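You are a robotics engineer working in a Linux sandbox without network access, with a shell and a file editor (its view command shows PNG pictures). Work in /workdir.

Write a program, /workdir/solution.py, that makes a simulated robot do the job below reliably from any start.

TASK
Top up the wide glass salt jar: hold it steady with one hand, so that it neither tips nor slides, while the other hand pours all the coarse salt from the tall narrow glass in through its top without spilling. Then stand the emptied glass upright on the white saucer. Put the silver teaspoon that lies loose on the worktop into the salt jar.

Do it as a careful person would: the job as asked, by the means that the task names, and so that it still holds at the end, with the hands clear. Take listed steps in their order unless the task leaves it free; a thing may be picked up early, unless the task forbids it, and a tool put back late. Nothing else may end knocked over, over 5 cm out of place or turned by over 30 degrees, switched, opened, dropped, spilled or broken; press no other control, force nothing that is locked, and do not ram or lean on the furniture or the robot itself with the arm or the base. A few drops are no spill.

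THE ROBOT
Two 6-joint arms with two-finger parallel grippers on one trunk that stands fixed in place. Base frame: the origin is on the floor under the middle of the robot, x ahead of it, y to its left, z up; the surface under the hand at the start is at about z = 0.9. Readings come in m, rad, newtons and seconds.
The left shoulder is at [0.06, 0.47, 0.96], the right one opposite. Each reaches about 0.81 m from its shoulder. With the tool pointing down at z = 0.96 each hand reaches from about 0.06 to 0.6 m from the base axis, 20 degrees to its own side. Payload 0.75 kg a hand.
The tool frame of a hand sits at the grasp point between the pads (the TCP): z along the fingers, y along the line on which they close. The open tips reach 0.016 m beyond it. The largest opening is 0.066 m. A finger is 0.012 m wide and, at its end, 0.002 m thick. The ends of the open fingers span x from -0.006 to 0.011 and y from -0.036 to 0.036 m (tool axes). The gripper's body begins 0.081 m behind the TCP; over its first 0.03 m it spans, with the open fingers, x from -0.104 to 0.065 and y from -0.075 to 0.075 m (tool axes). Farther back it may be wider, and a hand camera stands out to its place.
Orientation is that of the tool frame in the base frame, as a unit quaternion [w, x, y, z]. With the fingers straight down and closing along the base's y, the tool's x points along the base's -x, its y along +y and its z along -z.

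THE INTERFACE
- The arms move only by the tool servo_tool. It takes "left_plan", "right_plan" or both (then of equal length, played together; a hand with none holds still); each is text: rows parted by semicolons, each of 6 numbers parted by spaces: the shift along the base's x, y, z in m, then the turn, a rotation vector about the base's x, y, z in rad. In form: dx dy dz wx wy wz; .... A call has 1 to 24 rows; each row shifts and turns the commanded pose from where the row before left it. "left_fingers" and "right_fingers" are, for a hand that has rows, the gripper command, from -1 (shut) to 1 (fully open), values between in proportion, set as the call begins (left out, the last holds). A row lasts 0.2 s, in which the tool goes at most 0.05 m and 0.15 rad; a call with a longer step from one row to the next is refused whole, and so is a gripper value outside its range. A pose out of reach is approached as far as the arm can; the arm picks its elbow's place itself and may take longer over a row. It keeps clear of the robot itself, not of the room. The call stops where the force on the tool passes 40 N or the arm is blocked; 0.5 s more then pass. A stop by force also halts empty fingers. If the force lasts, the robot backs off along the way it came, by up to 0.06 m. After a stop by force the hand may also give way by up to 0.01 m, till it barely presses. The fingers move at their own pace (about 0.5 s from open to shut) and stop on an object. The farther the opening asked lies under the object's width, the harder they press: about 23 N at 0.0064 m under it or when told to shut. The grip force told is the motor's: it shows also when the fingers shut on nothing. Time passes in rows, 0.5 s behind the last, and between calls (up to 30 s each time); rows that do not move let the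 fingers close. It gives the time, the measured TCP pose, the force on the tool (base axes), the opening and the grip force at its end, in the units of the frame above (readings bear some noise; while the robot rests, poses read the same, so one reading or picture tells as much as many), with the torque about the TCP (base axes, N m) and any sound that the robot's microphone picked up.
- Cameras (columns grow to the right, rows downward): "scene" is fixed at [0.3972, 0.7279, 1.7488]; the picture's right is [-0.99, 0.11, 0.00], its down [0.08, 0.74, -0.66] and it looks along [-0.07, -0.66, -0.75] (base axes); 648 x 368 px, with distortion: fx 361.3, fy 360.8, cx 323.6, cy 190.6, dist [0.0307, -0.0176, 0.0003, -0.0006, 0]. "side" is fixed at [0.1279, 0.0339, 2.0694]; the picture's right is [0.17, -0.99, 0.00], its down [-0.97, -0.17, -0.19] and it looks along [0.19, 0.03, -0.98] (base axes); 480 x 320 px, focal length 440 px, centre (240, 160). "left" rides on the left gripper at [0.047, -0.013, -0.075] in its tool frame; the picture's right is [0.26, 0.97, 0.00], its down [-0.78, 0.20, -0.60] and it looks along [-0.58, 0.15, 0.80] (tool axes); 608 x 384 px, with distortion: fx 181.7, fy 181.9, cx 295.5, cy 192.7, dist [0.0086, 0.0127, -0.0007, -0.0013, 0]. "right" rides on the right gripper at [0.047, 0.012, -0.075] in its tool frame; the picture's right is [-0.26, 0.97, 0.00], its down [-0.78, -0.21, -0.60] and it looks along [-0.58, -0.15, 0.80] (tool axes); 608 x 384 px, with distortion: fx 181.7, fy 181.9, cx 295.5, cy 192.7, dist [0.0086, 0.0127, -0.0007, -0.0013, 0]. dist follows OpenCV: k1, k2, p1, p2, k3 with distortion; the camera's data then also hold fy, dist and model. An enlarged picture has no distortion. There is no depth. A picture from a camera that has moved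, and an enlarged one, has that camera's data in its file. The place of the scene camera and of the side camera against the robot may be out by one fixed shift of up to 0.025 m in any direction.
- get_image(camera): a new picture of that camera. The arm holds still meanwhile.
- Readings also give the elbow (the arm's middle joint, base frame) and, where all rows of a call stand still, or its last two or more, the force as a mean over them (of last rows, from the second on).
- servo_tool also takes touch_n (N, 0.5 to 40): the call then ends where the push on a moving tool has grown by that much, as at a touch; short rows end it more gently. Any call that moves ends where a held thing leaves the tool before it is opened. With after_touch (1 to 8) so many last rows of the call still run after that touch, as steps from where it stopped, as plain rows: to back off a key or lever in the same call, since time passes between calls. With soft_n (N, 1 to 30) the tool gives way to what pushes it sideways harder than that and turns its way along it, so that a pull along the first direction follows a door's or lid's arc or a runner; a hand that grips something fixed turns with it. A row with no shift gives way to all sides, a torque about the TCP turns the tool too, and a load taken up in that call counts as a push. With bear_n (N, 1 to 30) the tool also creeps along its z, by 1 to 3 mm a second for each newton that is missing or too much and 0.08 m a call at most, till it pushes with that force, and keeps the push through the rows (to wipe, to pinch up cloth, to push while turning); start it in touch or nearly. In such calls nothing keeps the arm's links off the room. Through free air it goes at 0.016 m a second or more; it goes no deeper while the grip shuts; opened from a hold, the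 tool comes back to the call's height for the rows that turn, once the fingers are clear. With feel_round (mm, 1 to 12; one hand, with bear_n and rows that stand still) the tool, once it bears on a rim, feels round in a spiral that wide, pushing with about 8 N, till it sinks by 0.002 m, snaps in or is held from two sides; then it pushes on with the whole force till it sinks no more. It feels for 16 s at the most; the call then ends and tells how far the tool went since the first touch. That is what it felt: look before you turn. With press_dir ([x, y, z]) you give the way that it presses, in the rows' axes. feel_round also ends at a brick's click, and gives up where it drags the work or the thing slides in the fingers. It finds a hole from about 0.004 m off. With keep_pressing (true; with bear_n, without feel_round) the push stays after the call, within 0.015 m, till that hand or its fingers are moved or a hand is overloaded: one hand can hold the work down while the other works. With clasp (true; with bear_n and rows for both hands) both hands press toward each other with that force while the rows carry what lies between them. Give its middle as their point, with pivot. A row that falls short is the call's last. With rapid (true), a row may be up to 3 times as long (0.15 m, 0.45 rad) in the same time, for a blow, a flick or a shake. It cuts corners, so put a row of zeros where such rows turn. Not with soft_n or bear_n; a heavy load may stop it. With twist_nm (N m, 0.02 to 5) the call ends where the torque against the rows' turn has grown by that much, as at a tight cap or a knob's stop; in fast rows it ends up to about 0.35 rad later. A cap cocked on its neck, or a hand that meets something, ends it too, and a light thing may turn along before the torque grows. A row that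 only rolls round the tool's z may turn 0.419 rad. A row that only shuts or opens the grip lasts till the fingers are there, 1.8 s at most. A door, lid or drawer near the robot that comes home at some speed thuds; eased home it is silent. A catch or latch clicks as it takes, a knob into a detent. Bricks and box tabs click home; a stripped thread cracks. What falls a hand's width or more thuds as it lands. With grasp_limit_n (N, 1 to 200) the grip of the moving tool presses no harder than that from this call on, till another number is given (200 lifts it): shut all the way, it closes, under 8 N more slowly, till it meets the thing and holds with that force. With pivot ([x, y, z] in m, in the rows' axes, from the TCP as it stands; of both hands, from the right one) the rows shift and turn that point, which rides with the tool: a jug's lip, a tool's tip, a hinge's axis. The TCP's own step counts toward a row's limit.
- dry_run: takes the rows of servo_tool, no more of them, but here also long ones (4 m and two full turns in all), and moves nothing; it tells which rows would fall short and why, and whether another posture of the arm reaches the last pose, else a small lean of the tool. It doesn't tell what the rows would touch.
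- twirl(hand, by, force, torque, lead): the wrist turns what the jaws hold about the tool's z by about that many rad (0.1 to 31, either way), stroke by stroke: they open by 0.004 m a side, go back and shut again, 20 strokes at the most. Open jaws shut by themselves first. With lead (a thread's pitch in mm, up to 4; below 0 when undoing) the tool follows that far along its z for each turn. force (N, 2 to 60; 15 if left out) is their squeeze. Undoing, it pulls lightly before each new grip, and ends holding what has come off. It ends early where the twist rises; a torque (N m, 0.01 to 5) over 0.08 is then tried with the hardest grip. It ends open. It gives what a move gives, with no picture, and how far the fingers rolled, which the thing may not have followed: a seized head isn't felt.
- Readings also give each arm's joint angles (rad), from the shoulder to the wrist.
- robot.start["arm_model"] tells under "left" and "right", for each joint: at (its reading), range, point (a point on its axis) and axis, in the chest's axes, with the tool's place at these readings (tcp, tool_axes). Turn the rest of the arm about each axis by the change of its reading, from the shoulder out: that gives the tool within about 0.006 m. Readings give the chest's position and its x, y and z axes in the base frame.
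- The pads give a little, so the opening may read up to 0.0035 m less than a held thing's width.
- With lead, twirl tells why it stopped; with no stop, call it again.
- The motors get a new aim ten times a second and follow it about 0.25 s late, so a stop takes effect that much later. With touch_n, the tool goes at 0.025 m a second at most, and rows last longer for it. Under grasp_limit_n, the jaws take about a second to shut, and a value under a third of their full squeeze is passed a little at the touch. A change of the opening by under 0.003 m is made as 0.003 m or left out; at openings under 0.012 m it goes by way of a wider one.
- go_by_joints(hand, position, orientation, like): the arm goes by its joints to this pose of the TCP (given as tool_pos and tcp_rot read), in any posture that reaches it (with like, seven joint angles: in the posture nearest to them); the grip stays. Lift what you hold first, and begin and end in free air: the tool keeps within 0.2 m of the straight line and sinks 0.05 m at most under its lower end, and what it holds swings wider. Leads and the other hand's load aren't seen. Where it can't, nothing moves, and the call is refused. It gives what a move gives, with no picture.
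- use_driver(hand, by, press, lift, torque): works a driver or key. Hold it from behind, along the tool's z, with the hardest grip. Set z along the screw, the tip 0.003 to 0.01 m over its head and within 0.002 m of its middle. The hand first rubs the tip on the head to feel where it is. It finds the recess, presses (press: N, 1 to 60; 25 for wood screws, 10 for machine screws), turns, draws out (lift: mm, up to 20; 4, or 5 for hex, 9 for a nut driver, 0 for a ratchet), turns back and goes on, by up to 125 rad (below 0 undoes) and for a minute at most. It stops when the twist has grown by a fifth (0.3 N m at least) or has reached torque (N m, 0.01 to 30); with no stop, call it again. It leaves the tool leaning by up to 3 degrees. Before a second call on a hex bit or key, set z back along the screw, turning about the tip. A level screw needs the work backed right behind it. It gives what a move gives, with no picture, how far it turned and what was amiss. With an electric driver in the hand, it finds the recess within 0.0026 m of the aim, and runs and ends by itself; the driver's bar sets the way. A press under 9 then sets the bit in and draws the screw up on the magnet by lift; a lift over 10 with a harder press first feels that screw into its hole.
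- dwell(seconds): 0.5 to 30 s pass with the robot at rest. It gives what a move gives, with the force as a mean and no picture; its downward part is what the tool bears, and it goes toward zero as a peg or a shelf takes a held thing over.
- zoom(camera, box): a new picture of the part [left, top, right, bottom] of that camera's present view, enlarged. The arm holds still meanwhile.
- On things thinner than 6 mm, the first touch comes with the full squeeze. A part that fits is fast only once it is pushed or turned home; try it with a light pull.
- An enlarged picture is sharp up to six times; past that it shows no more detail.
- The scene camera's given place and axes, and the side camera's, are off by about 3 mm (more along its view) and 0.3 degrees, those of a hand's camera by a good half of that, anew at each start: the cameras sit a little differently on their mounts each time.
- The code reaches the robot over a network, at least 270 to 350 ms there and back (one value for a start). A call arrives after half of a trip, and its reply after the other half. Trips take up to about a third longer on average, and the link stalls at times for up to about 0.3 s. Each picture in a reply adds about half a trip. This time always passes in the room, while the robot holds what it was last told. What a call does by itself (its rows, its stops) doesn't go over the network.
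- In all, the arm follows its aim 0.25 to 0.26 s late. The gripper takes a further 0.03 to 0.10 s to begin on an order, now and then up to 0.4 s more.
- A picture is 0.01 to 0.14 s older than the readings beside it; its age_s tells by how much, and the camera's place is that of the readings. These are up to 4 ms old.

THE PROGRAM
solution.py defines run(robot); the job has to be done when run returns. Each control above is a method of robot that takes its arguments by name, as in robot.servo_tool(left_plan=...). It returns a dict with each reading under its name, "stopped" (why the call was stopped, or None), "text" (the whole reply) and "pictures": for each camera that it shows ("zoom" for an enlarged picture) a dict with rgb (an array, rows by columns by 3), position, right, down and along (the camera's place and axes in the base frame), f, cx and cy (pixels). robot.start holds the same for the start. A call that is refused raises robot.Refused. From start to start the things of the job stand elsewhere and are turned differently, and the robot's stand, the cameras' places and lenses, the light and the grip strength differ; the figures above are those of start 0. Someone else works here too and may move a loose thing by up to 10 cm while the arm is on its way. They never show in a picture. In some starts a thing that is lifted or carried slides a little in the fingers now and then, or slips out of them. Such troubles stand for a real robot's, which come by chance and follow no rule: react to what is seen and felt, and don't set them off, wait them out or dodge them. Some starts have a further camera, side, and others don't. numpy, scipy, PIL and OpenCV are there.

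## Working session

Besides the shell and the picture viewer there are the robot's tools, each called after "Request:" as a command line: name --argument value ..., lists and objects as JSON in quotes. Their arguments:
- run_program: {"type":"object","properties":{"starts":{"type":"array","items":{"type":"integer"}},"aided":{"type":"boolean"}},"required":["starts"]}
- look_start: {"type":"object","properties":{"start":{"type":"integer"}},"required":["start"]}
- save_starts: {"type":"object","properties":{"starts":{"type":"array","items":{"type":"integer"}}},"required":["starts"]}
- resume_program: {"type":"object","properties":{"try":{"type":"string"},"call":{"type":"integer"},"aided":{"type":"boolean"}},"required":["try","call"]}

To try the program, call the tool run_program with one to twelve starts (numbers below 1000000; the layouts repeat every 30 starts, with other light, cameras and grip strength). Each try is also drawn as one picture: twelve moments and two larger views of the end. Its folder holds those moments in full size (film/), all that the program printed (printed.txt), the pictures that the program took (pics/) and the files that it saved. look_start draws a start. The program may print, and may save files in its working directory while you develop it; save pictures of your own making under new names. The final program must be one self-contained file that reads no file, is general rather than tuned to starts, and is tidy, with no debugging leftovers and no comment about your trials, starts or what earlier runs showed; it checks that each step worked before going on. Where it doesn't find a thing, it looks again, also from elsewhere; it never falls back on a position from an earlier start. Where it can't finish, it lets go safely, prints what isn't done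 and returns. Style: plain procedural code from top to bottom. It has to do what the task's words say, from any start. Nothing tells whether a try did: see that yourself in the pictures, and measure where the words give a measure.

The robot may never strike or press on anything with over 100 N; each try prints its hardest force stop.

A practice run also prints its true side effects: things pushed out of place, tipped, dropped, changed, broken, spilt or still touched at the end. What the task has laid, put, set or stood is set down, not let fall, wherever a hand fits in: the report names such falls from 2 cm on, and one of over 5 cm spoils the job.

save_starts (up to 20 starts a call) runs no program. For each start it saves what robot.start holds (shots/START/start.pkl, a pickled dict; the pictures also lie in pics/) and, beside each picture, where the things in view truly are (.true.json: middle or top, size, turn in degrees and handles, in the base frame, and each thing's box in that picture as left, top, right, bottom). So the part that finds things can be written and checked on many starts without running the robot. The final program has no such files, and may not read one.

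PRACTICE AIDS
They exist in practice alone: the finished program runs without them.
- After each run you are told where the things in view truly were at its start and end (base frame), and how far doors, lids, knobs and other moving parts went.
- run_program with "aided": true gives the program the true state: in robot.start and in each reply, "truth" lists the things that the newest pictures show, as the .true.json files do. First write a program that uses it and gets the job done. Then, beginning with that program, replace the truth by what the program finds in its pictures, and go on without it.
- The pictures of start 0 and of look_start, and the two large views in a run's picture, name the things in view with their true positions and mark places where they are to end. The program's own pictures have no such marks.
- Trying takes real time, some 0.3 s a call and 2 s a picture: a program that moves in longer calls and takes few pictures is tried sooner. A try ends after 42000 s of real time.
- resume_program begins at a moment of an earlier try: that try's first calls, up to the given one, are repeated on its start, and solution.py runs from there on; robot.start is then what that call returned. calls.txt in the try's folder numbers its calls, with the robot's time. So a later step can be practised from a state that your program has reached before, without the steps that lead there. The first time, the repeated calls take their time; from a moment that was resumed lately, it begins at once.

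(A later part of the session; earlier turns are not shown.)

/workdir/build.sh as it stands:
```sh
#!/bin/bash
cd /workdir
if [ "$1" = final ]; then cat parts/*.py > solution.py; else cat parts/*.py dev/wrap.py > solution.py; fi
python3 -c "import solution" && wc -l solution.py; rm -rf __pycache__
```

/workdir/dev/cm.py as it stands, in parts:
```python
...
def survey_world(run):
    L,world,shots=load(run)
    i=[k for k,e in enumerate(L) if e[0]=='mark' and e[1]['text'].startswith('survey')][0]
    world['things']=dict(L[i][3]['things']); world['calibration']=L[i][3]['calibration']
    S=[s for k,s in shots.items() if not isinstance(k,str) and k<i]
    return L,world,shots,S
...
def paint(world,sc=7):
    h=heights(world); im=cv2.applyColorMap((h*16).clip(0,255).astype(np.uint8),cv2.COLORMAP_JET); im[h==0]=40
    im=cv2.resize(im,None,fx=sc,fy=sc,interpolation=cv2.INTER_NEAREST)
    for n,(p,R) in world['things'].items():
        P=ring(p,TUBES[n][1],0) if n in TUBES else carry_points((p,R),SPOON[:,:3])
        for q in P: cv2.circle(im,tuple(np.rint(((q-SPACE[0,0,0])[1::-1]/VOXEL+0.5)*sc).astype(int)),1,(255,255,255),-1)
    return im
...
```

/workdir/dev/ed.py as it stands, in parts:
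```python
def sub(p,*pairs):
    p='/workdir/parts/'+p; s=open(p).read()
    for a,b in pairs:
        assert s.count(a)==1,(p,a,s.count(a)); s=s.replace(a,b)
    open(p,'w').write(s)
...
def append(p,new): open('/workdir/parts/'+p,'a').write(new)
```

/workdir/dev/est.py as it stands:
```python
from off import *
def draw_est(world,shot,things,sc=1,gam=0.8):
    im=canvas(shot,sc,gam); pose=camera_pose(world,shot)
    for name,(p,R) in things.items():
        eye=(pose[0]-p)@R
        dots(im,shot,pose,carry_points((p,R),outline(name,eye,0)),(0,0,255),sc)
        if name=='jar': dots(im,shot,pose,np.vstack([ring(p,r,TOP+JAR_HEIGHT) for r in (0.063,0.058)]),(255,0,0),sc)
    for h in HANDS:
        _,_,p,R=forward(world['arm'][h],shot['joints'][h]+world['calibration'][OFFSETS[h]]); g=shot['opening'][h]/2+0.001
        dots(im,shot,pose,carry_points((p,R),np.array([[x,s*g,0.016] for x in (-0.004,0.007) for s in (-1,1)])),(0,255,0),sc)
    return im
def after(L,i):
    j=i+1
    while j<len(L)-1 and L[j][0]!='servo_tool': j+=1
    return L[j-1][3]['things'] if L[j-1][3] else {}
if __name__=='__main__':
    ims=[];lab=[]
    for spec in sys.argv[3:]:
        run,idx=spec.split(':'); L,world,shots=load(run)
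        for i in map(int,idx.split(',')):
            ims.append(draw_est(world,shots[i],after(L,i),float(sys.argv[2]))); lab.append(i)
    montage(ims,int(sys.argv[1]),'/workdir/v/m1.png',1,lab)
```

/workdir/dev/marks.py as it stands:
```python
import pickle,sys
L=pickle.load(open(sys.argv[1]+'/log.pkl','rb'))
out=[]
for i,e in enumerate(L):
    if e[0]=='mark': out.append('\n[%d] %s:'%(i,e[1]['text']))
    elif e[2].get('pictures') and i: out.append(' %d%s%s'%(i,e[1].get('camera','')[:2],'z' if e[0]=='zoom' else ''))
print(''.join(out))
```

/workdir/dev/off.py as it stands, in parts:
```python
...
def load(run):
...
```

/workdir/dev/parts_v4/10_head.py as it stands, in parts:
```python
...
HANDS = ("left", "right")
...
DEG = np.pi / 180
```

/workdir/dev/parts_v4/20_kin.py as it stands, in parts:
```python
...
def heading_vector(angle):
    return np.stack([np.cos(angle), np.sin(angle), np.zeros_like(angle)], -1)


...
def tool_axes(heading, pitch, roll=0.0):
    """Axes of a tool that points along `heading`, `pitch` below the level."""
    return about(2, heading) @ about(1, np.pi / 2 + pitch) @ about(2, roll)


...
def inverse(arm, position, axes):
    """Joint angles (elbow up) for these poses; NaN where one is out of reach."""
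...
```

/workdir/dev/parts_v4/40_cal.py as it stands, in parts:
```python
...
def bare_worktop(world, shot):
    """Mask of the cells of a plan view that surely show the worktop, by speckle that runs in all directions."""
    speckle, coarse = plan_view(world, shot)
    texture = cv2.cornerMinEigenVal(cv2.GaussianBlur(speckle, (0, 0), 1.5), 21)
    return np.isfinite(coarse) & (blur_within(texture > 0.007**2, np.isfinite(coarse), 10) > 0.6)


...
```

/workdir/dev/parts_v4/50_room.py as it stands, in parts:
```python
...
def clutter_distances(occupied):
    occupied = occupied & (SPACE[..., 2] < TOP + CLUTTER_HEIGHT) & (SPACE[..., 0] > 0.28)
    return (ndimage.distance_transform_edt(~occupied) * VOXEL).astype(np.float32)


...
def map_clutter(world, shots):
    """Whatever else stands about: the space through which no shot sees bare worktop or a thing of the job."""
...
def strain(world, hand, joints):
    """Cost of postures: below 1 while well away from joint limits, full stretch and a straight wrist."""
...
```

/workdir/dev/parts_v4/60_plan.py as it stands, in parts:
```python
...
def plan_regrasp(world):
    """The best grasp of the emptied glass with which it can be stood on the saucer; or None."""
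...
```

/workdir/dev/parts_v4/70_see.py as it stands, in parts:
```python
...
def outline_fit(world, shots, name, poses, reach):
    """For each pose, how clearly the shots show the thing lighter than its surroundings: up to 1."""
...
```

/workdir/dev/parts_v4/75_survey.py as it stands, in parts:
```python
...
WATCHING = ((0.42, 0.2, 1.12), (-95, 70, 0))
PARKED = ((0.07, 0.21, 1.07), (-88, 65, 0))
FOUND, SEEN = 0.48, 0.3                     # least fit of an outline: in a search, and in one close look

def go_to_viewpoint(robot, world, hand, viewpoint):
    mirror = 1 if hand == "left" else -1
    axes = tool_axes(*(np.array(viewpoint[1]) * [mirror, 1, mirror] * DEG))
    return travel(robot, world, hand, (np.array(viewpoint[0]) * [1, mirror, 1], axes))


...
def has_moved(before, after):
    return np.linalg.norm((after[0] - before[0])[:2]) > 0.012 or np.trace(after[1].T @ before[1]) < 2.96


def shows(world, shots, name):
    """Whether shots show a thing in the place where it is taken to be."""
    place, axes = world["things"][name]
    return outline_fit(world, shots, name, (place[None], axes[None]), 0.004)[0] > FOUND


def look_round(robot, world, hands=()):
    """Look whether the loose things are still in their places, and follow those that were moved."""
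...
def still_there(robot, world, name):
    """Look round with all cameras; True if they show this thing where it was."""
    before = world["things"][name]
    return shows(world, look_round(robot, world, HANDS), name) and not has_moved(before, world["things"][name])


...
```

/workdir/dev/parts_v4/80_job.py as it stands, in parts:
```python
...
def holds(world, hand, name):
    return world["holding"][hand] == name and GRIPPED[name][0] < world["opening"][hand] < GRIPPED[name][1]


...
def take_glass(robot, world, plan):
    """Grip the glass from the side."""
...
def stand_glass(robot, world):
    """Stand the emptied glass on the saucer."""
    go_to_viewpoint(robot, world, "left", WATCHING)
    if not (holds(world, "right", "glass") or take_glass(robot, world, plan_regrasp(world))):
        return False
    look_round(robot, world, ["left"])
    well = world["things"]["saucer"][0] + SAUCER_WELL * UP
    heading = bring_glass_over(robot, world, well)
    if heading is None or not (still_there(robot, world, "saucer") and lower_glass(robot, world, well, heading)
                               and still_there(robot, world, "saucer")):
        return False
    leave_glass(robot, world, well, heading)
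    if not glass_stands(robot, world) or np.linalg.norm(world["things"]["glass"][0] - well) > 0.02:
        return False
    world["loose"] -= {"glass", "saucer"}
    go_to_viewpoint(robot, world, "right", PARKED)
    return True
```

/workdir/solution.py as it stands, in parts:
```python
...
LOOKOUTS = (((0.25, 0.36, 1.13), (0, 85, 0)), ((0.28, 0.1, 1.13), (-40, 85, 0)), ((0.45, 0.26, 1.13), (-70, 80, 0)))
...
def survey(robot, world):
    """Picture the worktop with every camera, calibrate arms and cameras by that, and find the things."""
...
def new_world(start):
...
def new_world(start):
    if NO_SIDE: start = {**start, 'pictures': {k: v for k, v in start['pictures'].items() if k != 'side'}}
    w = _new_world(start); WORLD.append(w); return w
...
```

Request:
run_program --starts '[90,98,102,109,119,116,107,115]' --aided true

```text
start 90: the program ran to its end; ended at 868 s after 399 calls; force stops 0; side effects: none; picture: runs/031_start90/film.png
truly, at the start (base frame, m): salt jar middle [0.339, 0.022, 0.959], turned -59.0 degrees; beer glass middle [0.536, -0.022, 0.963], turned -98.0 degrees; saucer middle [0.522, -0.162, 0.907], turned -23.0 degrees; long teaspoon middle [0.554, 0.359, 0.904], turned -125.0 degrees; washer start button middle [0.25, 0.434, 0.776], slid to -0.0 (shut 0.0, open 0.002); washer spin speed button middle [0.25, 0.528, 0.776], slid to -0.0 (shut 0.0, open 0.002); washer extra rinse button middle [0.25, 0.562, 0.776], slid to -0.0 (shut 0.0, open 0.002); washer temperature button middle [0.25, 0.596, 0.776], slid to -0.0 (shut 0.0, open 0.002); saucepan middle [0.501, -0.752, 0.967], turned 75.0 degrees; washer programme dial middle [0.242, 0.691, 0.793], turned to 0.0 degrees (shut 0.0, open 270.0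)
truly, at the end (base frame, m): salt jar middle [0.341, 0.015, 0.959], turned -50.0 degrees; beer glass middle [0.525, -0.162, 0.969], turned -135.0 degrees; saucer middle [0.522, -0.162, 0.907], turned -23.0 degrees; long teaspoon middle [0.341, 0.015, 0.965], turned 70.0 degrees; dishwasher power button middle [0.288, 0.163, 0.783], slid to -0.0 (shut 0.0, open 0.002); dishwasher half load button middle [0.288, -0.211, 0.783], slid to -0.0 (shut 0.0, open 0.002); dishwasher delay button middle [0.288, -0.174, 0.783], slid to -0.0 (shut 0.0, open 0.002); dishwasher eco button middle [0.288, 0.119, 0.783], slid to -0.0 (shut 0.0, open 0.002); dishwasher auto button middle [0.288, 0.087, 0.783], slid to -0.0 (shut 0.0, open 0.002); dishwasher intensive button middle [0.288, 0.055, 0.783], slid to -0.0 (shut 0.0, open 0.002); washer start button middle [0.25, 0.434, 0.776], slid to -0.0 (shut 0.0, open 0.002); dishwasher quick button middle [0.288, 0.023, 0.783], slid to -0.0 (shut 0.0, open 0.002)
truly, parts that move: washer start button slides from 0 (shut) to 2 (open) mm: -0 at the start, -0 to -0 on the way, -0 at the end; washer spin speed button slides from 0 (shut) to 2 (open) mm: -0 at the start, -0 to -0 on the way, -0 at the end; washer extra rinse button slides from 0 (shut) to 2 (open) mm: -0 at the start, -0 to -0 on the way, -0 at the end; washer temperature button slides from 0 (shut) to 2 (open) mm: -0 at the start, -0 to -0 on the way, -0 at the end; washer programme dial turns from 0 (shut) to 270 (open) degrees: 0 at the start, 0 to 0 on the way, 0 at the end; dishwasher power button slides from 0 (shut) to 2 (open) mm: -0 at the start, -0 to -0 on the way, -0 at the end; dishwasher eco button slides from 0 (shut) to 2 (open) mm: -0 at the start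, -0 to -0 on the way, -0 at the end; dishwasher auto button slides from 0 (shut) to 2 (open) mm: -0 at the start, -0 to -0 on the way, -0 at the end
  [130] carry_glass -> False
  [131] pour_salt -> False
  [164] STOP None time: 243.4 left_tool_pos: [0.393, 0.0324, 1.0105] left_tcp_rot: [0.266, 0.684, -0.573, 0.363] left_
  [243] carry_glass -> False
  [244] pour_salt -> False
  [485] STOP stopped in row 5 (left hand): the held thing left the tool; the commanded pose is now the measured one time: 594.2 left_tool_pos: [0.5552, 0.3562, 0.9603] left_tcp_rot: [-0.136, 0.872, 0.409, 0.232] left
  [486] follow left -> False
  [487] take_spoon -> False
  [488] put_spoon -> False
  [566] put_spoon -> False
  [599] STOP stopped in row 8 (left hand): the held thing left the tool; the commanded pose is now the measured one time: 735.2 left_tool_pos: [0.4306, 0.2081, 0.974] left_tcp_rot: [0.225, -0.482, 0.833, 0.152] left_
  [600] follow left -> False
  [601] take_spoon -> False
  [602] put_spoon -> False
Done: the salt is in the jar, the glass on the saucer and the teaspoon in the jar.

start 98: the program ran to its end; ended at 478 s after 194 calls; force stops 0; side effects: none; picture: runs/031_start98/film.png
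truly, at the start (base frame, m): salt jar middle [0.29, -0.038, 0.959], turned 62.0 degrees; beer glass middle [0.571, -0.082, 0.963], turned -111.0 degrees; saucer middle [0.403, -0.299, 0.907], turned 117.0 degrees; long teaspoon middle [0.424, 0.35, 0.904], turned -122.0 degrees; washer spin speed button middle [0.2, 0.478, 0.776], slid to -0.0 (shut 0.0, open 0.002); washer temperature button middle [0.2, 0.546, 0.776], slid to -0.0 (shut 0.0, open 0.002); washer start button middle [0.2, 0.384, 0.776], slid to -0.0 (shut 0.0, open 0.002); washer programme dial middle [0.192, 0.641, 0.793], turned to 0.0 degrees (shut 0.0, open 270.0); slotted turner middle [0.635, -0.475, 0.951], turned -49.0 degrees; saucepan middle [0.451, -0.802, 0.967], turned 75.0 degrees
truly, at the end (base frame, m): salt jar middle [0.291, -0.039, 0.959], turned 64.0 degrees; beer glass middle [0.404, -0.298, 0.969], turned -149.0 degrees; saucer middle [0.403, -0.299, 0.907], turned 117.0 degrees; long teaspoon middle [0.405, 0.403, 0.904], turned -129.0 degrees; dishwasher delay button middle [0.238, -0.224, 0.783], slid to -0.0 (shut 0.0, open 0.002); dishwasher power button middle [0.238, 0.113, 0.783], slid to -0.0 (shut 0.0, open 0.002); dishwasher eco button middle [0.238, 0.069, 0.783], slid to -0.0 (shut 0.0, open 0.002); washer start button middle [0.2, 0.384, 0.776], slid to -0.0 (shut 0.0, open 0.002); dishwasher auto button middle [0.238, 0.037, 0.783], slid to -0.0 (shut 0.0, open 0.002); dishwasher quick button middle [0.238, -0.027, 0.783], slid to -0.0 (shut 0.0, open 0.002); dishwasher intensive button middle [0.238, 0.005, 0.783], slid to -0.0 (shut 0.0, open 0.002); washer spin speed button middle [0.2, 0.478, 0.776], slid to -0.0 (shut 0.0, open 0.002); washer extra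 rinse button middle [0.2, 0.512, 0.776], slid to -0.0 (shut 0.0, open 0.002)
truly, parts that move: washer spin speed button slides from 0 (shut) to 2 (open) mm: -0 at the start, -0 to -0 on the way, -0 at the end; washer temperature button slides from 0 (shut) to 2 (open) mm: -0 at the start, -0 to -0 on the way, -0 at the end; washer start button slides from 0 (shut) to 2 (open) mm: -0 at the start, -0 to -0 on the way, -0 at the end; washer programme dial turns from 0 (shut) to 270 (open) degrees: 0 at the start, 0 to 0 on the way, 0 at the end; dishwasher power button slides from 0 (shut) to 2 (open) mm: -0 at the start, -0 to -0 on the way, -0 at the end; dishwasher eco button slides from 0 (shut) to 2 (open) mm: -0 at the start, -0 to -0 on the way, -0 at the end; dishwasher auto button slides from 0 (shut) to 2 (open) mm: -0 at the start, -0 to -0 on the way, -0 at the end; dishwasher intensive button slides from 0 (shut) to 2 (open) mm: -0 at the start, -0 to -0 on the way, -0 at the end
  [248] come_to left spoon -> False
  [249] take_spoon -> False
  [250] put_spoon -> False
  [256] plan_spoon -> False
  [257] take_spoon -> False
  [258] put_spoon -> False
  [263] plan_spoon -> False
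  [264] take_spoon -> False
  [265] put_spoon -> False
  [297] plan_spoon -> False
  [298] take_spoon -> False
  [299] put_spoon -> False
  [304] plan_spoon -> False
  [305] take_spoon -> False
  [306] put_spoon -> False
  [311] plan_spoon -> False
  [312] take_spoon -> False
  [313] put_spoon -> False
  [344] plan_spoon -> False
  [345] take_spoon -> False
  [346] put_spoon -> False
Not done: put the teaspoon into the jar

start 102: the program ran to its end; ended at 464 s after 185 calls; force stops 0; side effects: none; picture: runs/031_start102/film.png
truly, at the start (base frame, m): salt jar middle [0.34, 0.073, 0.959], turned -158.0 degrees; beer glass middle [0.481, -0.187, 0.963], turned -97.0 degrees; saucer middle [0.344, -0.179, 0.907], turned -167.0 degrees; long teaspoon middle [0.393, 0.422, 0.904], turned -56.0 degrees; saucepan middle [0.451, -0.752, 0.967], turned 75.0 degrees; slotted turner middle [0.635, -0.425, 0.951], turned -49.0 degrees; washer programme dial middle [0.192, 0.691, 0.793], turned to 0.0 degrees (shut 0.0, open 270.0)
truly, at the end (base frame, m): salt jar middle [0.342, 0.071, 0.959], turned -157.0 degrees; beer glass middle [0.348, -0.177, 0.969], turned -82.0 degrees; saucer middle [0.344, -0.179, 0.907], turned -167.0 degrees; long teaspoon middle [0.393, 0.422, 0.904], turned -56.0 degrees; dishwasher half load button middle [0.238, -0.211, 0.783], slid to -0.0 (shut 0.0, open 0.002); dishwasher delay button middle [0.238, -0.174, 0.783], slid to -0.0 (shut 0.0, open 0.002); dishwasher power button middle [0.238, 0.163, 0.783], slid to -0.0 (shut 0.0, open 0.002); dishwasher eco button middle [0.238, 0.119, 0.783], slid to -0.0 (shut 0.0, open 0.002); dishwasher auto button middle [0.238, 0.087, 0.783], slid to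 -0.0 (shut 0.0, open 0.002); dishwasher intensive button middle [0.238, 0.055, 0.783], slid to -0.0 (shut 0.0, open 0.002); dishwasher quick button middle [0.238, 0.023, 0.783], slid to -0.0 (shut 0.0, open 0.002)
truly, parts that move: washer programme dial turns from 0 (shut) to 270 (open) degrees: 0 at the start, 0 to 0 on the way, 0 at the end; tongs arm turns from 0 (shut) to 18 (open) degrees: 0.2 at the start, 0.2 to 0.2 on the way, 0.2 at the end; washer start button slides from 0 (shut) to 2 (open) mm: -0 at the start, -0 to -0 on the way, -0 at the end; washer spin speed button slides from 0 (shut) to 2 (open) mm: -0 at the start, -0 to -0 on the way, -0 at the end; washer extra rinse button slides from 0 (shut) to 2 (open) mm: -0 at the start, -0 to -0 on the way, -0 at the end; washer temperature button slides from 0 (shut) to 2 (open) mm: -0 at the start, -0 to -0 on the way, -0 at the end; dishwasher start button slides from 0 (shut) to 2 (open) mm: -0 at the start, -0 to -0 on the way, -0 at the end; dishwasher half load button slides from 0 (shut) to 2 (open) mm: -0 at the start, -0 to -0 on the way, -0 at the end
  [234] plan_spoon -> False
  [235] take_spoon -> False
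  [236] put_spoon -> False
  [241] plan_spoon -> False
  [242] take_spoon -> False
  [243] put_spoon -> False
  [248] plan_spoon -> False
  [249] take_spoon -> False
  [250] put_spoon -> False
  [281] plan_spoon -> False
  [282] take_spoon -> False
  [283] put_spoon -> False
  [288] plan_spoon -> False
  [289] take_spoon -> False
  [290] put_spoon -> False
  [295] plan_spoon -> False
  [296] take_spoon -> False
  [297] put_spoon -> False
  [328] plan_spoon -> False
  [329] take_spoon -> False
  [330] put_spoon -> False
Not done: put the teaspoon into the jar

start 109: the program ran to its end; ended at 444 s after 187 calls; force stops 0; side effects: none; picture: runs/031_start109/film.png
truly, at the start (base frame, m): salt jar middle [0.534, -0.089, 0.959], turned 86.0 degrees; beer glass middle [0.547, -0.208, 0.963], turned 1.0 degrees; saucer middle [0.355, -0.179, 0.907], turned -2.0 degrees; long teaspoon middle [0.323, 0.219, 0.904], turned 106.0 degrees; washer extra rinse button middle [0.25, 0.462, 0.776], slid to -0.0 (shut 0.0, open 0.002); washer temperature button middle [0.25, 0.496, 0.776], slid to -0.0 (shut 0.0, open 0.002); washer spin speed button middle [0.25, 0.428, 0.776], slid to -0.0 (shut 0.0, open 0.002); washer programme dial middle [0.242, 0.59, 0.793], turned to 0.0 degrees (shut 0.0, open 270.0); washer start button middle [0.25, 0.333, 0.776], slid to -0.0 (shut 0.0, open 0.002)
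truly, at the end (base frame, m): salt jar middle [0.53, -0.088, 0.959], turned 83.0 degrees; beer glass middle [0.356, -0.173, 0.969], turned 51.0 degrees; saucer middle [0.355, -0.179, 0.907], turned -3.0 degrees; long teaspoon middle [0.535, -0.091, 0.971], turned 109.0 degrees; dishwasher quick button middle [0.288, -0.077, 0.783], slid to -0.0 (shut 0.0, open 0.002); dishwasher power button middle [0.288, 0.063, 0.783], slid to -0.0 (shut 0.0, open 0.002); dishwasher intensive button middle [0.288, -0.045, 0.783], slid to -0.0 (shut 0.0, open 0.002); dishwasher eco button middle [0.288, 0.019, 0.783], slid to -0.0 (shut 0.0, open 0.002); dishwasher auto button middle [0.288, -0.013, 0.783], slid to -0.0 (shut 0.0, open 0.002)
truly, parts that move: washer extra rinse button slides from 0 (shut) to 2 (open) mm: -0 at the start, -0 to -0 on the way, -0 at the end; washer temperature button slides from 0 (shut) to 2 (open) mm: -0 at the start, -0 to -0 on the way, -0 at the end; washer spin speed button slides from 0 (shut) to 2 (open) mm: -0 at the start, -0 to -0 on the way, -0 at the end; washer programme dial turns from 0 (shut) to 270 (open) degrees: 0 at the start, 0 to 0 on the way, 0 at the end; washer start button slides from 0 (shut) to 2 (open) mm: -0 at the start, -0 to -0 on the way, -0 at the end; dishwasher power button slides from 0 (shut) to 2 (open) mm: -0 at the start, -0 to -0 on the way, -0 at the end; dishwasher eco button slides from 0 (shut) to 2 (open) mm: -0 at the start, -0 to -0 on the way, -0 at the end; dishwasher auto button slides from 0 (shut) to 2 (open) mm: -0 at the start, -0 to -0 on the way, -0 at the end
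Done: the salt is in the jar, the glass on the saucer and the teaspoon in the jar.

start 119: the program ran to its end; ended at 438 s after 186 calls; force stops 0; side effects: none; picture: runs/031_start119/film.png
truly, at the start (base frame, m): salt jar middle [0.518, 0.081, 0.959], turned 162.0 degrees; beer glass middle [0.483, -0.235, 0.963], turned -44.0 degrees; saucer middle [0.295, -0.22, 0.907], turned -160.0 degrees; long teaspoon middle [0.536, 0.244, 0.904], turned 8.0 degrees; washer programme dial middle [0.192, 0.641, 0.793], turned to 0.0 degrees (shut 0.0, open 270.0); slotted turner middle [0.635, -0.475, 0.951], turned -49.0 degrees; saucepan middle [0.451, -0.802, 0.967], turned 75.0 degrees
truly, at the end (base frame, m): salt jar middle [0.519, 0.082, 0.959], turned 162.0 degrees; beer glass middle [0.296, -0.222, 0.969], turned -53.0 degrees; saucer middle [0.295, -0.22, 0.907], turned -160.0 degrees; long teaspoon middle [0.527, 0.075, 0.974], turned 78.0 degrees; dishwasher delay button middle [0.238, -0.224, 0.783], slid to -0.0 (shut 0.0, open 0.002); dishwasher half load button middle [0.238, -0.261, 0.783], slid to -0.0 (shut 0.0, open 0.002); dishwasher power button middle [0.238, 0.113, 0.783], slid to -0.0 (shut 0.0, open 0.002); dishwasher eco button middle [0.238, 0.069, 0.783], slid to -0.0 (shut 0.0, open 0.002); dishwasher auto button middle [0.238, 0.037, 0.783], slid to -0.0 (shut 0.0, open 0.002); dishwasher quick button middle [0.238, -0.027, 0.783], slid to -0.0 (shut 0.0, open 0.002); dishwasher intensive button middle [0.238, 0.005, 0.783], slid to -0.0 (shut 0.0, open 0.002)
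truly, parts that move: washer programme dial turns from 0 (shut) to 270 (open) degrees: 0 at the start, 0 to 0 on the way, 0 at the end; tongs arm turns from 0 (shut) to 18 (open) degrees: 0.2 at the start, 0.2 to 0.2 on the way, 0.2 at the end; washer start button slides from 0 (shut) to 2 (open) mm: -0 at the start, -0 to -0 on the way, -0 at the end; washer spin speed button slides from 0 (shut) to 2 (open) mm: -0 at the start, -0 to -0 on the way, -0 at the end; washer extra rinse button slides from 0 (shut) to 2 (open) mm: -0 at the start, -0 to -0 on the way, -0 at the end; washer temperature button slides from 0 (shut) to 2 (open) mm: -0 at the start, -0 to -0 on the way, -0 at the end; dishwasher power button slides from 0 (shut) to 2 (open) mm: -0 at the start, -0 to -0 on the way, -0 at the end; dishwasher eco button slides from 0 (shut) to 2 (open) mm: -0 at the start, -0 to -0 on the way, -0 at the end
  [256] close_look spoon -> False
  [257] take_spoon -> False
  [258] put_spoon -> False
Done: the salt is in the jar, the glass on the saucer and the teaspoon in the jar.

start 116: the program ran to its end; ended at 438 s after 175 calls; force stops 0; side effects: none; picture: runs/031_start116/film.png
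truly, at the start (base frame, m): salt jar middle [0.303, 0.055, 0.959], turned -164.0 degrees; beer glass middle [0.52, -0.081, 0.963], turned 44.0 degrees; saucer middle [0.321, -0.35, 0.907], turned 65.0 degrees; long teaspoon middle [0.446, 0.305, 0.904], turned 134.0 degrees; dishwasher start button middle [0.238, -0.359, 0.783], slid to -0.0 (shut 0.0, open 0.002); washer programme dial middle [0.192, 0.641, 0.793], turned to 0.0 degrees (shut 0.0, open 270.0); slotted turner middle [0.635, -0.475, 0.951], turned -49.0 degrees; dishwasher half load button middle [0.238, -0.261, 0.783], slid to -0.0 (shut 0.0, open 0.002); saucepan middle [0.451, -0.802, 0.967], turned 75.0 degrees
truly, at the end (base frame, m): salt jar middle [0.305, 0.054, 0.959], turned -163.0 degrees; beer glass middle [0.323, -0.351, 0.969], turned -16.0 degrees; saucer middle [0.321, -0.35, 0.907], turned 65.0 degrees; long teaspoon middle [0.305, 0.049, 0.981], turned 178.0 degrees; dishwasher delay button middle [0.238, -0.224, 0.783], slid to -0.0 (shut 0.0, open 0.002); dishwasher power button middle [0.238, 0.113, 0.783], slid to -0.0 (shut 0.0, open 0.002); dishwasher eco button middle [0.238, 0.069, 0.783], slid to -0.0 (shut 0.0, open 0.002); washer start button middle [0.2, 0.384, 0.776], slid to -0.0 (shut 0.0, open 0.002); dishwasher auto button middle [0.238, 0.037, 0.783], slid to -0.0 (shut 0.0, open 0.002); dishwasher quick button middle [0.238, -0.027, 0.783], slid to -0.0 (shut 0.0, open 0.002); dishwasher intensive button middle [0.238, 0.005, 0.783], slid to -0.0 (shut 0.0, open 0.002)
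truly, parts that move: dishwasher start button slides from 0 (shut) to 2 (open) mm: -0 at the start, -0 to -0 on the way, -0 at the end; washer programme dial turns from 0 (shut) to 270 (open) degrees: 0 at the start, 0 to 0 on the way, 0 at the end; dishwasher half load button slides from 0 (shut) to 2 (open) mm: -0 at the start, -0 to -0 on the way, -0 at the end; dishwasher power button slides from 0 (shut) to 2 (open) mm: -0 at the start, -0 to -0 on the way, -0 at the end; dishwasher eco button slides from 0 (shut) to 2 (open) mm: -0 at the start, -0 to -0 on the way, -0 at the end; dishwasher auto button slides from 0 (shut) to 2 (open) mm: -0 at the start, -0 to -0 on the way, -0 at the end; dishwasher intensive button slides from 0 (shut) to 2 (open) mm: -0 at the start, -0 to -0 on the way, -0 at the end; dishwasher quick button slides from 0 (shut) to 2 (open) mm: -0 at the start, -0 to -0 on the way, -0 at the end
  [242] come_to left spoon -> False
  [243] take_spoon -> False
  [244] put_spoon -> False
Done: the salt is in the jar, the glass on the saucer and the teaspoon in the jar.

start 107: the program ran to its end; ended at 407 s after 171 calls; force stops 0; side effects: none; picture: runs/031_start107/film.png
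truly, at the start (base frame, m): salt jar middle [0.39, 0.001, 0.959], turned 25.0 degrees; beer glass middle [0.656, -0.241, 0.963], turned 132.0 degrees; saucer middle [0.457, -0.388, 0.907], turned 71.0 degrees; long teaspoon middle [0.371, 0.208, 0.904], turned 54.0 degrees; dishwasher start button middle [0.288, -0.409, 0.783], slid to -0.0 (shut 0.0, open 0.002); washer extra rinse button middle [0.25, 0.462, 0.776], slid to -0.0 (shut 0.0, open 0.002); washer temperature button middle [0.25, 0.496, 0.776], slid to -0.0 (shut 0.0, open 0.002); washer spin speed button middle [0.25, 0.428, 0.776], slid to -0.0 (shut 0.0, open 0.002); washer programme dial middle [0.242, 0.59, 0.793], turned to 0.0 degrees (shut 0.0, open 270.0); washer start button middle [0.25, 0.333, 0.776], slid to -0.0 (shut 0.0, open 0.002); oven function knob middle [0.312, -0.673, 0.8], turned to 0.0 degrees (shut 0.0, open 180.0); oven temperature knob middle [0.312, -0.743, 0.8], turned to 0.0 degrees (shut 0.0, open 275.0)
truly, at the end (base frame, m): salt jar middle [0.39, -0.004, 0.959], turned 31.0 degrees; beer glass middle [0.459, -0.389, 0.969], turned 95.0 degrees; saucer middle [0.457, -0.388, 0.907], turned 71.0 degrees; long teaspoon middle [0.393, -0.005, 0.978], turned 118.0 degrees; dishwasher quick button middle [0.288, -0.077, 0.783], slid to -0.0 (shut 0.0, open 0.002); dishwasher power button middle [0.288, 0.063, 0.783], slid to -0.0 (shut 0.0, open 0.002); dishwasher intensive button middle [0.288, -0.045, 0.783], slid to -0.0 (shut 0.0, open 0.002); dishwasher eco button middle [0.288, 0.019, 0.783], slid to -0.0 (shut 0.0, open 0.002); dishwasher auto button middle [0.288, -0.013, 0.783], slid to -0.0 (shut 0.0, open 0.002)
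truly, parts that move: dishwasher start button slides from 0 (shut) to 2 (open) mm: -0 at the start, -0 to -0 on the way, -0 at the end; washer extra rinse button slides from 0 (shut) to 2 (open) mm: -0 at the start, -0 to -0 on the way, -0 at the end; washer temperature button slides from 0 (shut) to 2 (open) mm: -0 at the start, -0 to -0 on the way, -0 at the end; washer spin speed button slides from 0 (shut) to 2 (open) mm: -0 at the start, -0 to -0 on the way, -0 at the end; washer programme dial turns from 0 (shut) to 270 (open) degrees: 0 at the start, 0 to 0 on the way, 0 at the end; washer start button slides from 0 (shut) to 2 (open) mm: -0 at the start, -0 to -0 on the way, -0 at the end; oven function knob turns from 0 (shut) to 180 (open) degrees: 0 at the start, 0 to 0 on the way, 0 at the end; oven temperature knob turns from 0 (shut) to 275 (open) degrees: 0 at the start, 0 to 0 on the way, 0 at the end
Done: the salt is in the jar, the glass on the saucer and the teaspoon in the jar.

start 115: the program ran to its end; ended at 930 s after 388 calls; force stops 0; side effects: none; picture: runs/031_start115/film.png
truly, at the start (base frame, m): salt jar middle [0.388, 0.067, 0.959], turned -142.0 degrees; beer glass middle [0.514, -0.168, 0.963], turned 5.0 degrees; saucer middle [0.315, -0.156, 0.907], turned -169.0 degrees; long teaspoon middle [0.465, 0.267, 0.904], turned 67.0 degrees; washer programme dial middle [0.192, 0.641, 0.793], turned to 0.0 degrees (shut 0.0, open 270.0); slotted turner middle [0.635, -0.475, 0.951], turned -49.0 degrees; saucepan middle [0.451, -0.802, 0.967], turned 75.0 degrees
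truly, at the end (base frame, m): salt jar middle [0.387, 0.065, 0.959], turned -139.0 degrees; beer glass middle [0.317, -0.154, 0.969], turned -3.0 degrees; saucer middle [0.315, -0.156, 0.907], turned -169.0 degrees; long teaspoon middle [0.411, 0.065, 0.974], turned -177.0 degrees; dishwasher delay button middle [0.238, -0.224, 0.783], slid to -0.0 (shut 0.0, open 0.002); dishwasher half load button middle [0.238, -0.261, 0.783], slid to -0.0 (shut 0.0, open 0.002); dishwasher power button middle [0.238, 0.113, 0.783], slid to -0.0 (shut 0.0, open 0.002); dishwasher eco button middle [0.238, 0.069, 0.783], slid to -0.0 (shut 0.0, open 0.002); dishwasher auto button middle [0.238, 0.037, 0.783], slid to -0.0 (shut 0.0, open 0.002); dishwasher quick button middle [0.238, -0.027, 0.783], slid to -0.0 (shut 0.0, open 0.002); dishwasher intensive button middle [0.238, 0.005, 0.783], slid to -0.0 (shut 0.0, open 0.002)
truly, parts that move: washer programme dial turns from 0 (shut) to 270 (open) degrees: 0 at the start, 0 to 0 on the way, 0 at the end; tongs arm turns from 0 (shut) to 18 (open) degrees: 0.2 at the start, 0.2 to 0.2 on the way, 0.2 at the end; washer start button slides from 0 (shut) to 2 (open) mm: -0 at the start, -0 to -0 on the way, -0 at the end; washer spin speed button slides from 0 (shut) to 2 (open) mm: -0 at the start, -0 to -0 on the way, -0 at the end; washer extra rinse button slides from 0 (shut) to 2 (open) mm: -0 at the start, -0 to -0 on the way, -0 at the end; washer temperature button slides from 0 (shut) to 2 (open) mm: -0 at the start, -0 to -0 on the way, -0 at the end; dishwasher power button slides from 0 (shut) to 2 (open) mm: -0 at the start, -0 to -0 on the way, -0 at the end; dishwasher start button slides from 0 (shut) to 2 (open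) mm: -0 at the start, -0 to -0 on the way, -0 at the end
  [199] still_there saucer -> False
  [200] stand_glass -> False
  [222] still_there saucer -> False
  [223] stand_glass -> False
  [245] still_there saucer -> False
  [246] stand_glass -> False
  [347] carry_glass -> False
  [348] stand_glass -> False
  [361] STOP stopped in row 6 (right hand): the held thing left the tool; the commanded pose is now the measured one time: 475.8 left_tool_pos: [0.4166, 0.2057, 1.1152] left_tcp_rot: [0.093, 0.748, 0.648, -0.11] left_
  [362] follow right -> False
  [363] carry_glass -> False
  [364] stand_glass -> False
  [454] still_there saucer -> False
  [455] stand_glass -> False
  [625] STOP stopped in row 8 (left hand): the held thing left the tool; the commanded pose is now the measured one time: 800.5 left_tool_pos: [0.4529, 0.2365, 0.9764] left_tcp_rot: [0.125, -0.521, 0.839, 0.092] left
  [626] follow left -> False
  [627] take_spoon -> False
  [628] put_spoon -> False
Done: the salt is in the jar, the glass on the saucer and the teaspoon in the jar.
```

```bash
cd /workdir/dev; cat > cm6.py <<'EOF'
from cm import *
rows=[]
for run in sys.argv[1:]:
    L,world,shots,S=survey_world(run)
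    S=[s for s in S if s['camera']!='side']
    for s in S: s['bare']=bare_worktop(world,s)
    world['things']['spoon0']=world['things']['spoon']; sp=L[-1][3]['things'].get('spoon'); del world['things']['spoon0']
    map_clutter(world,S); world['things']['spoon']=sp; a=paint(world,5)[::-1,::-1]
    b=sum(s['bare'] for s in S)
    b=cv2.applyColorMap((b*30).clip(0,255).astype(np.uint8),cv2.COLORMAP_JET)
    rows.append(np.hstack([a,cv2.resize(b,a.shape[1::-1])[::-1,::-1]]))
cv2.imwrite('/workdir/v/m2.png',np.vstack(rows))
EOF
python3 cm6.py 031_start98 031_start102 031_start90; python3 marks.py ../runs/031_start115 | cut -c1-110 | sed -n '/pour_salt -> True/,/\[246\]/p'; python3 marks.py ../runs/031_start115 | cut -c1-110 | sed -n '/\[44[0-9]\]/,/\[47[0-9]\]/p'
```

```text
[176] pour_salt -> True:
[179] travel left -> True: 180le 181scz
[182] best_of -> [ 363 -227    0] 0.18:
[183] search saucer -> [ 0.363  -0.2274  0.9   ] [0. 0. 1.] 0.18: 185ri
[186] best_of -> [ 0  1  0 13  0] 0.82: 188ri
[189] best_of -> [ 1  0 -1 -1  4] 0.78: 191ri
[192] best_of -> [ 1  0  0 -2  4] 0.74:
[193] carry_glass -> True: 194le 195ri 196scz
[197] best_of -> [ 318 -160    0] 0.44:
[198] search saucer -> [ 0.318  -0.1596  0.9   ] [0. 0. 1.] 0.44:
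[199] still_there saucer -> False:
[200] stand_glass -> False: 201le 202ri 203scz
[204] best_of -> [ 318 -160    0] 0.44:
[205] search saucer -> [ 0.3176 -0.1596  0.9   ] [0. 0. 1.] 0.44:
[206] recover -> None:
[208] travel left -> True: 209le 210scz
[211] best_of -> [ 323 -156    0] 0.24:
[212] search saucer -> [ 0.3226 -0.1564  0.9   ] [0. 0. 1.] 0.24: 214ri
[215] best_of -> [  0   0   0 -16  -3] 0.72:
[216] carry_glass -> True: 217le 218ri 219scz
[220] best_of -> [ 319 -155    0] 0.42:
[221] search saucer -> [ 0.3186 -0.1548  0.9   ] [0. 0. 1.] 0.42:
[222] still_there saucer -> False:
[223] stand_glass -> False: 224le 225ri 226scz
[227] best_of -> [ 319 -159    0] 0.42:
[228] search saucer -> [ 0.3192 -0.159   0.9   ] [0. 0. 1.] 0.42:
[229] recover -> None:
[231] travel left -> True: 232le 233scz
[234] best_of -> [ 323 -158    0] 0.28:
[235] search saucer -> [ 0.323  -0.1584  0.9   ] [0. 0. 1.] 0.28: 237ri
[238] best_of -> [0 0 0 3 1] 0.74:
[239] carry_glass -> True: 240le 241ri 242scz
[243] best_of -> [ 318 -155    0] 0.43:
[244] search saucer -> [ 0.3178 -0.1548  0.9   ] [0. 0. 1.] 0.43:
[245] still_there saucer -> False:
[246] stand_glass -> False: 248ri
[441] best_of -> [ 0  0  0 10  0] 0.80: 443ri
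[444] best_of -> [ 0 -1  0  4  0] 0.71: 446ri
[447] best_of -> [  0   0   0 -10  -5] 0.75:
[448] carry_glass -> True: 449le 450ri 451scz
[452] best_of -> [ 320 -159    0] 0.47:
[453] search saucer -> [ 0.32   -0.1594  0.9   ] [0. 0. 1.] 0.47:
[454] still_there saucer -> False:
[455] stand_glass -> False: 457ri
[458] best_of -> [-2  0  0 13  0] 0.73: 460ri
[461] best_of -> [ 0  0  1 -3 -9] 0.71: 463ri
[464] best_of -> [ 0  0  1 -5  5] 0.81:
[465] carry_glass -> True:
[477] sink_to_touch right -> True:
```

View /workdir/v/m2.png

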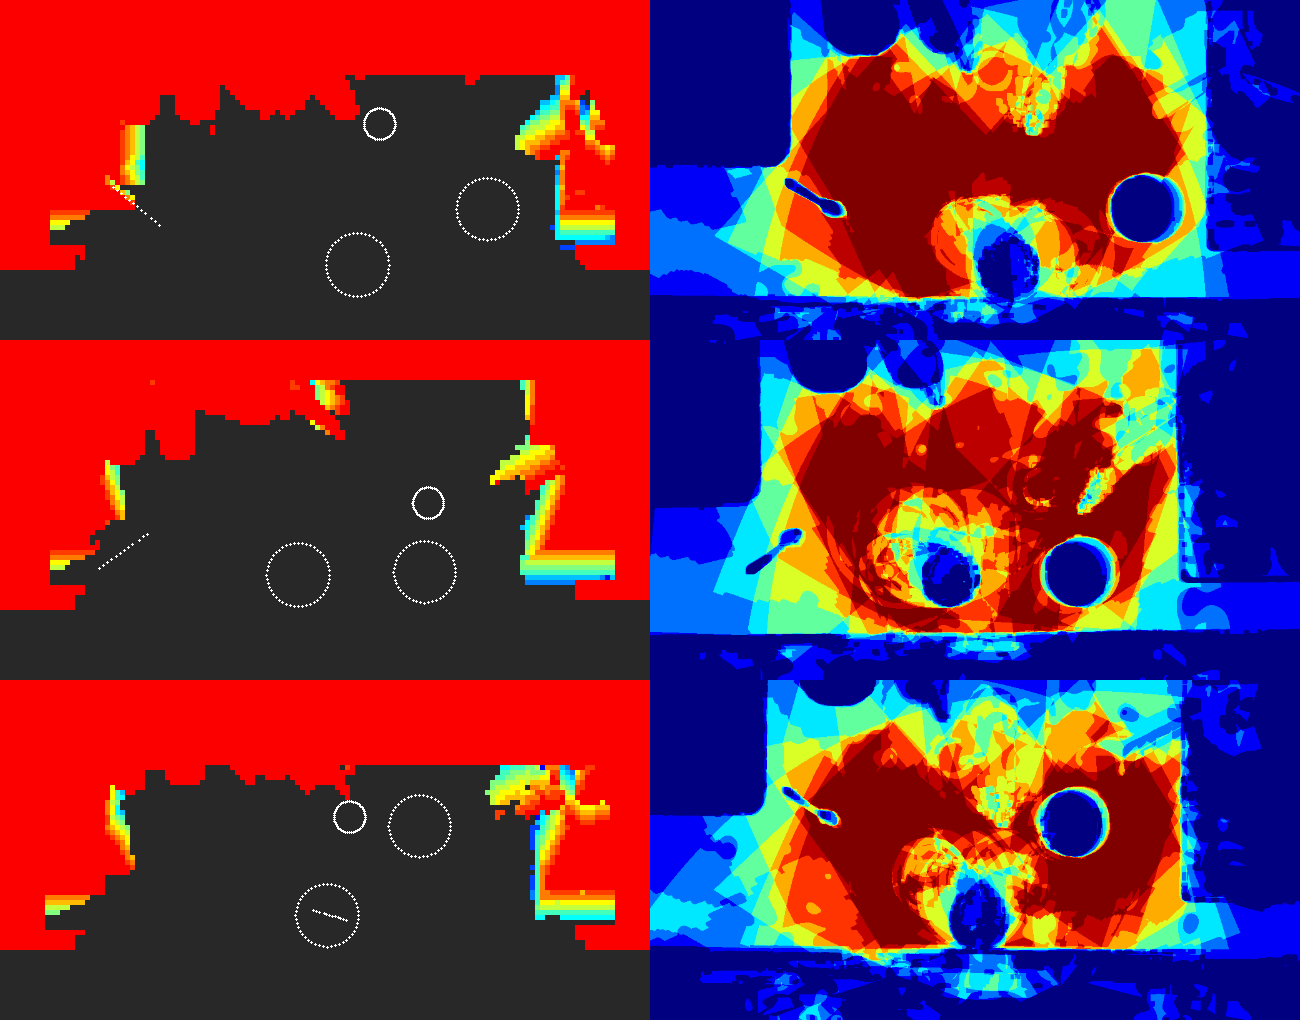

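```bash
cd /workdir/dev; python3 est.py 3 0.9 031_start115:180,181,194,195,196,450
```

```text
(no output)
```

View /workdir/v/m1.png

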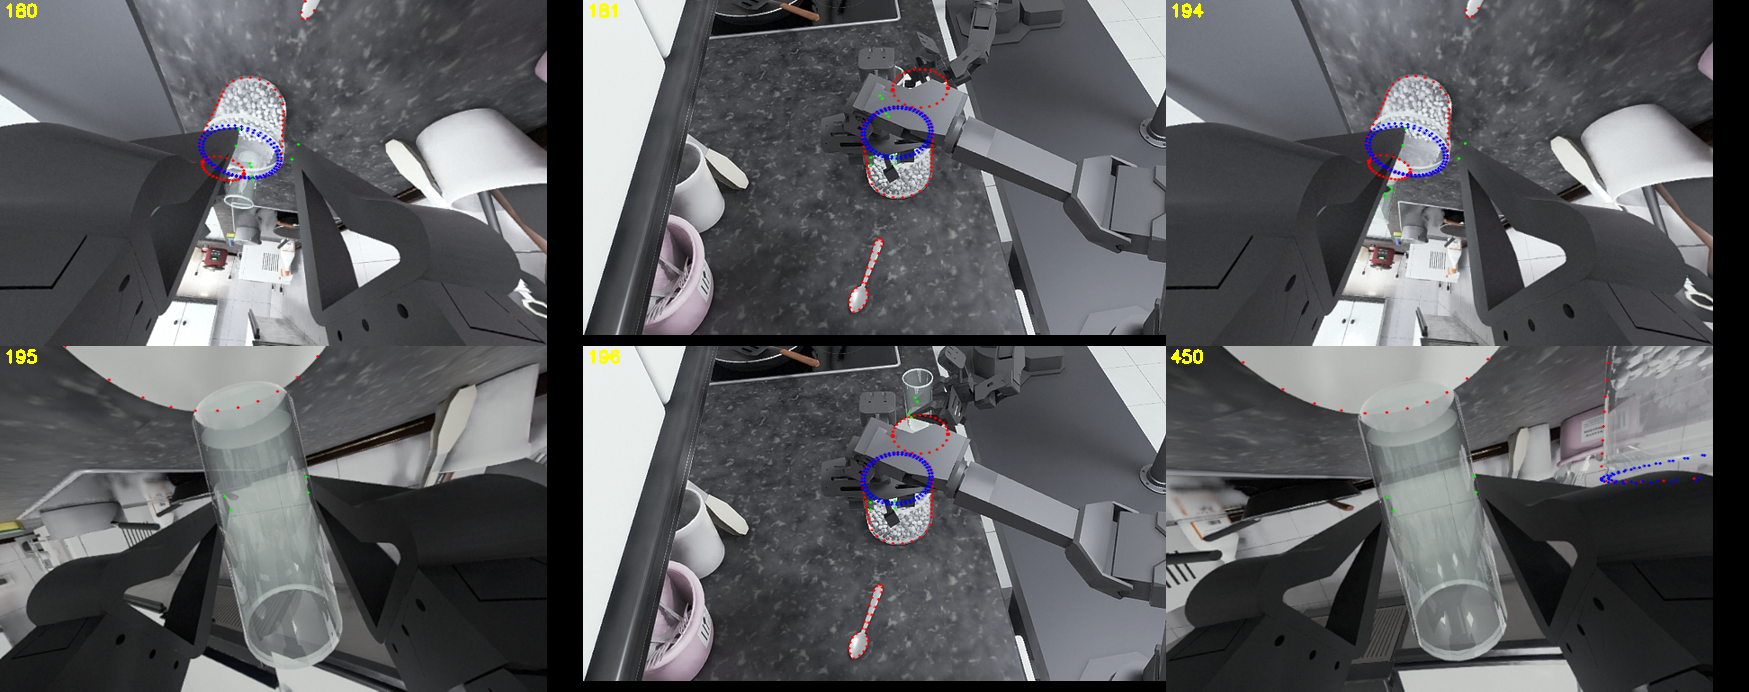

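```bash
cd /workdir/dev; python3 - <<'EOF'
from ed import *
sub('75_survey.py',('''def shows(world, shots, name):
    """Whether shots show a thing in the place where it is taken to be."""
    place, axes = world["things"][name]
    return outline_fit(world, shots, name, (place[None], axes[None]), 0.004)[0] > FOUND
''','''def shows(world, shots, name, least=FOUND):
    """Whether shots show a thing in the place where it is taken to be."""
    place, axes = world["things"][name]
    return outline_fit(world, shots, name, (place[None], axes[None]), 0.004)[0] > least
'''),('''    return shows(world, look_round(robot, world, HANDS), name) and not has_moved(before, world["things"][name])
''','''    return shows(world, look_round(robot, world, HANDS), name, SEEN) and not has_moved(before, world["things"][name])


def watch(robot, world, name):
    """Look round with the left hand over the worktop and, unless that shows this thing, with it out of the way."""
    for viewpoint in (WATCHING, PARKED):
        go_to_viewpoint(robot, world, "left", viewpoint)
        if shows(world, look_round(robot, world, ["left"]), name):
            break
'''),
('''# least fit of an outline: in a search, and in one close look''','''# least fit of an outline: in a search, and where it is expected'''))
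sub('80_job.py',('''    go_to_viewpoint(robot, world, "left", WATCHING)
    if not (holds(world, "right", "glass") or take_glass(robot, world, plan_regrasp(world))):
        return False
    look_round(robot, world, ["left"])
''','''    watch(robot, world, "saucer")
    if not (holds(world, "right", "glass") or take_glass(robot, world, plan_regrasp(world))):
        return False
'''))
EOF
cat > lk.py <<'EOF'
from off import *
L,world,shots=load('031_start102'); world['calibration']*=0; world['things']={}; world['clutter']=clutter_distances(True)
for pos in [(0.46,0.5,1.14),(0.5,0.45,1.14),(0.53,0.32,1.14),(0.53,0.1,1.14),(0.4,0.55,1.14)]:
    print(pos)
    for h in (180,135,-135,-90,90,0):
        best=[]
        for lean_h in range(-180,180,30):
            for p in (90,80,70):
                ax=tool_axes(lean_h*DEG,p*DEG,0)
                # roll so that the camera looks toward heading h
                rolls=np.arange(-180,180,5)*DEG; A=tool_axes(lean_h*DEG,p*DEG,rolls); k=(-A[:,:,0]@heading_vector(np.array(h*DEG))).argmax()
                j=inverse(world['arm']['left'],np.array(pos),A[k]); c=strain(world,'left',j)
                if np.isfinite(c): best.append((round(float(c)+(90-p)/100,2),lean_h,p,round(rolls[k]/DEG),np.round(j,1).tolist()))
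        print('  ',h,min(best) if best else None)
EOF
python3 lk.py
```

```text
(0.46, 0.5, 1.14)
   180 (10.9, -60, 70, 120, [0.2, 0.1, 1.2, -0.3, 1.7, -3.0])
   135 (0.05, -180, 90, 45, [0.1, 0.2, 1.0, 0.0, 1.9, -2.3])
   -135 (0.05, -180, 90, -45, [0.1, 0.2, 1.0, 0.0, 1.9, 2.4])
   -90 (0.05, -180, 90, -90, [0.1, 0.2, 1.0, 0.0, 1.9, 1.6])
   90 (0.05, -180, 90, 90, [0.1, 0.2, 1.0, 0.0, 1.9, -1.5])
   0 (0.05, -180, 90, -180, [0.1, 0.2, 1.0, 0.0, 1.9, 0.1])
(0.5, 0.45, 1.14)
   180 (44.17, 30, 70, -150, [-0.1, 0.1, 1.2, 0.2, 1.6, 3.0])
   135 (0.1, -30, 80, -165, [-0.0, 0.2, 1.0, -0.1, 1.8, -2.4])
   -135 (0.1, -30, 80, 105, [-0.0, 0.2, 1.0, -0.1, 1.8, 2.3])
   -90 (0.1, -30, 80, 60, [-0.0, 0.2, 1.0, -0.1, 1.8, 1.5])
   90 (0.1, -30, 80, -120, [-0.0, 0.2, 1.0, -0.1, 1.8, -1.6])
   0 (0.1, -30, 80, -30, [-0.0, 0.2, 1.0, -0.1, 1.8, -0.0])
(0.53, 0.32, 1.14)
   180 (0.62, 0, 70, -180, [-0.4, 0.3, 0.9, 0.1, 1.6, 2.8])
   135 (0.4, -30, 70, -165, [-0.3, 0.3, 0.9, -0.1, 1.6, -2.6])
   -135 (0.4, -30, 70, 105, [-0.3, 0.3, 0.9, -0.1, 1.6, 2.1])
   -90 (0.4, -30, 70, 60, [-0.3, 0.3, 0.9, -0.1, 1.6, 1.3])
   90 (0.4, -30, 70, -120, [-0.3, 0.3, 0.9, -0.1, 1.6, -1.9])
   0 (0.4, -30, 70, -30, [-0.3, 0.3, 0.9, -0.1, 1.6, -0.3])
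(0.53, 0.1, 1.14)
   180 None
   135 None
   -135 None
   -90 None
   90 None
   0 None
(0.4, 0.55, 1.14)
   180 (0.3, -30, 70, 150, [0.4, -0.2, 1.5, -0.3, 1.6, -2.8])
   135 (0.01, -180, 90, 45, [0.2, 0.0, 1.3, 0.0, 1.8, -2.1])
   -135 (0.01, -180, 90, -45, [0.2, 0.0, 1.3, 0.0, 1.8, 2.6])
   -90 (0.01, -180, 90, -90, [0.2, 0.0, 1.3, 0.0, 1.8, 1.8])
   90 (0.01, -180, 90, 90, [0.2, 0.0, 1.3, 0.0, 1.8, -1.3])
   0 (0.01, -180, 90, -180, [0.2, 0.0, 1.3, 0.0, 1.8, 0.2])
```

```bash
cd /workdir; ./build.sh; cat >> solution.py <<'EOF'
NO_SIDE = True
LOOKOUTS += (((0.48,0.48,1.14),(0,85,135)),((0.5,0.45,1.14),(-30,80,-120)),((0.48,0.48,1.14),(0,85,-135)),((0.42,0.5,1.14),(0,90,0)),
             ((0.53,0.32,1.14),(0,75,0)),((0.53,0.32,1.14),(-30,70,105)),((0.48,0.12,1.13),(-40,65,-40)))
def _run(robot):
    w = new_world(robot.start); survey(robot, w)
EOF
```

```text
1779 solution.py
```

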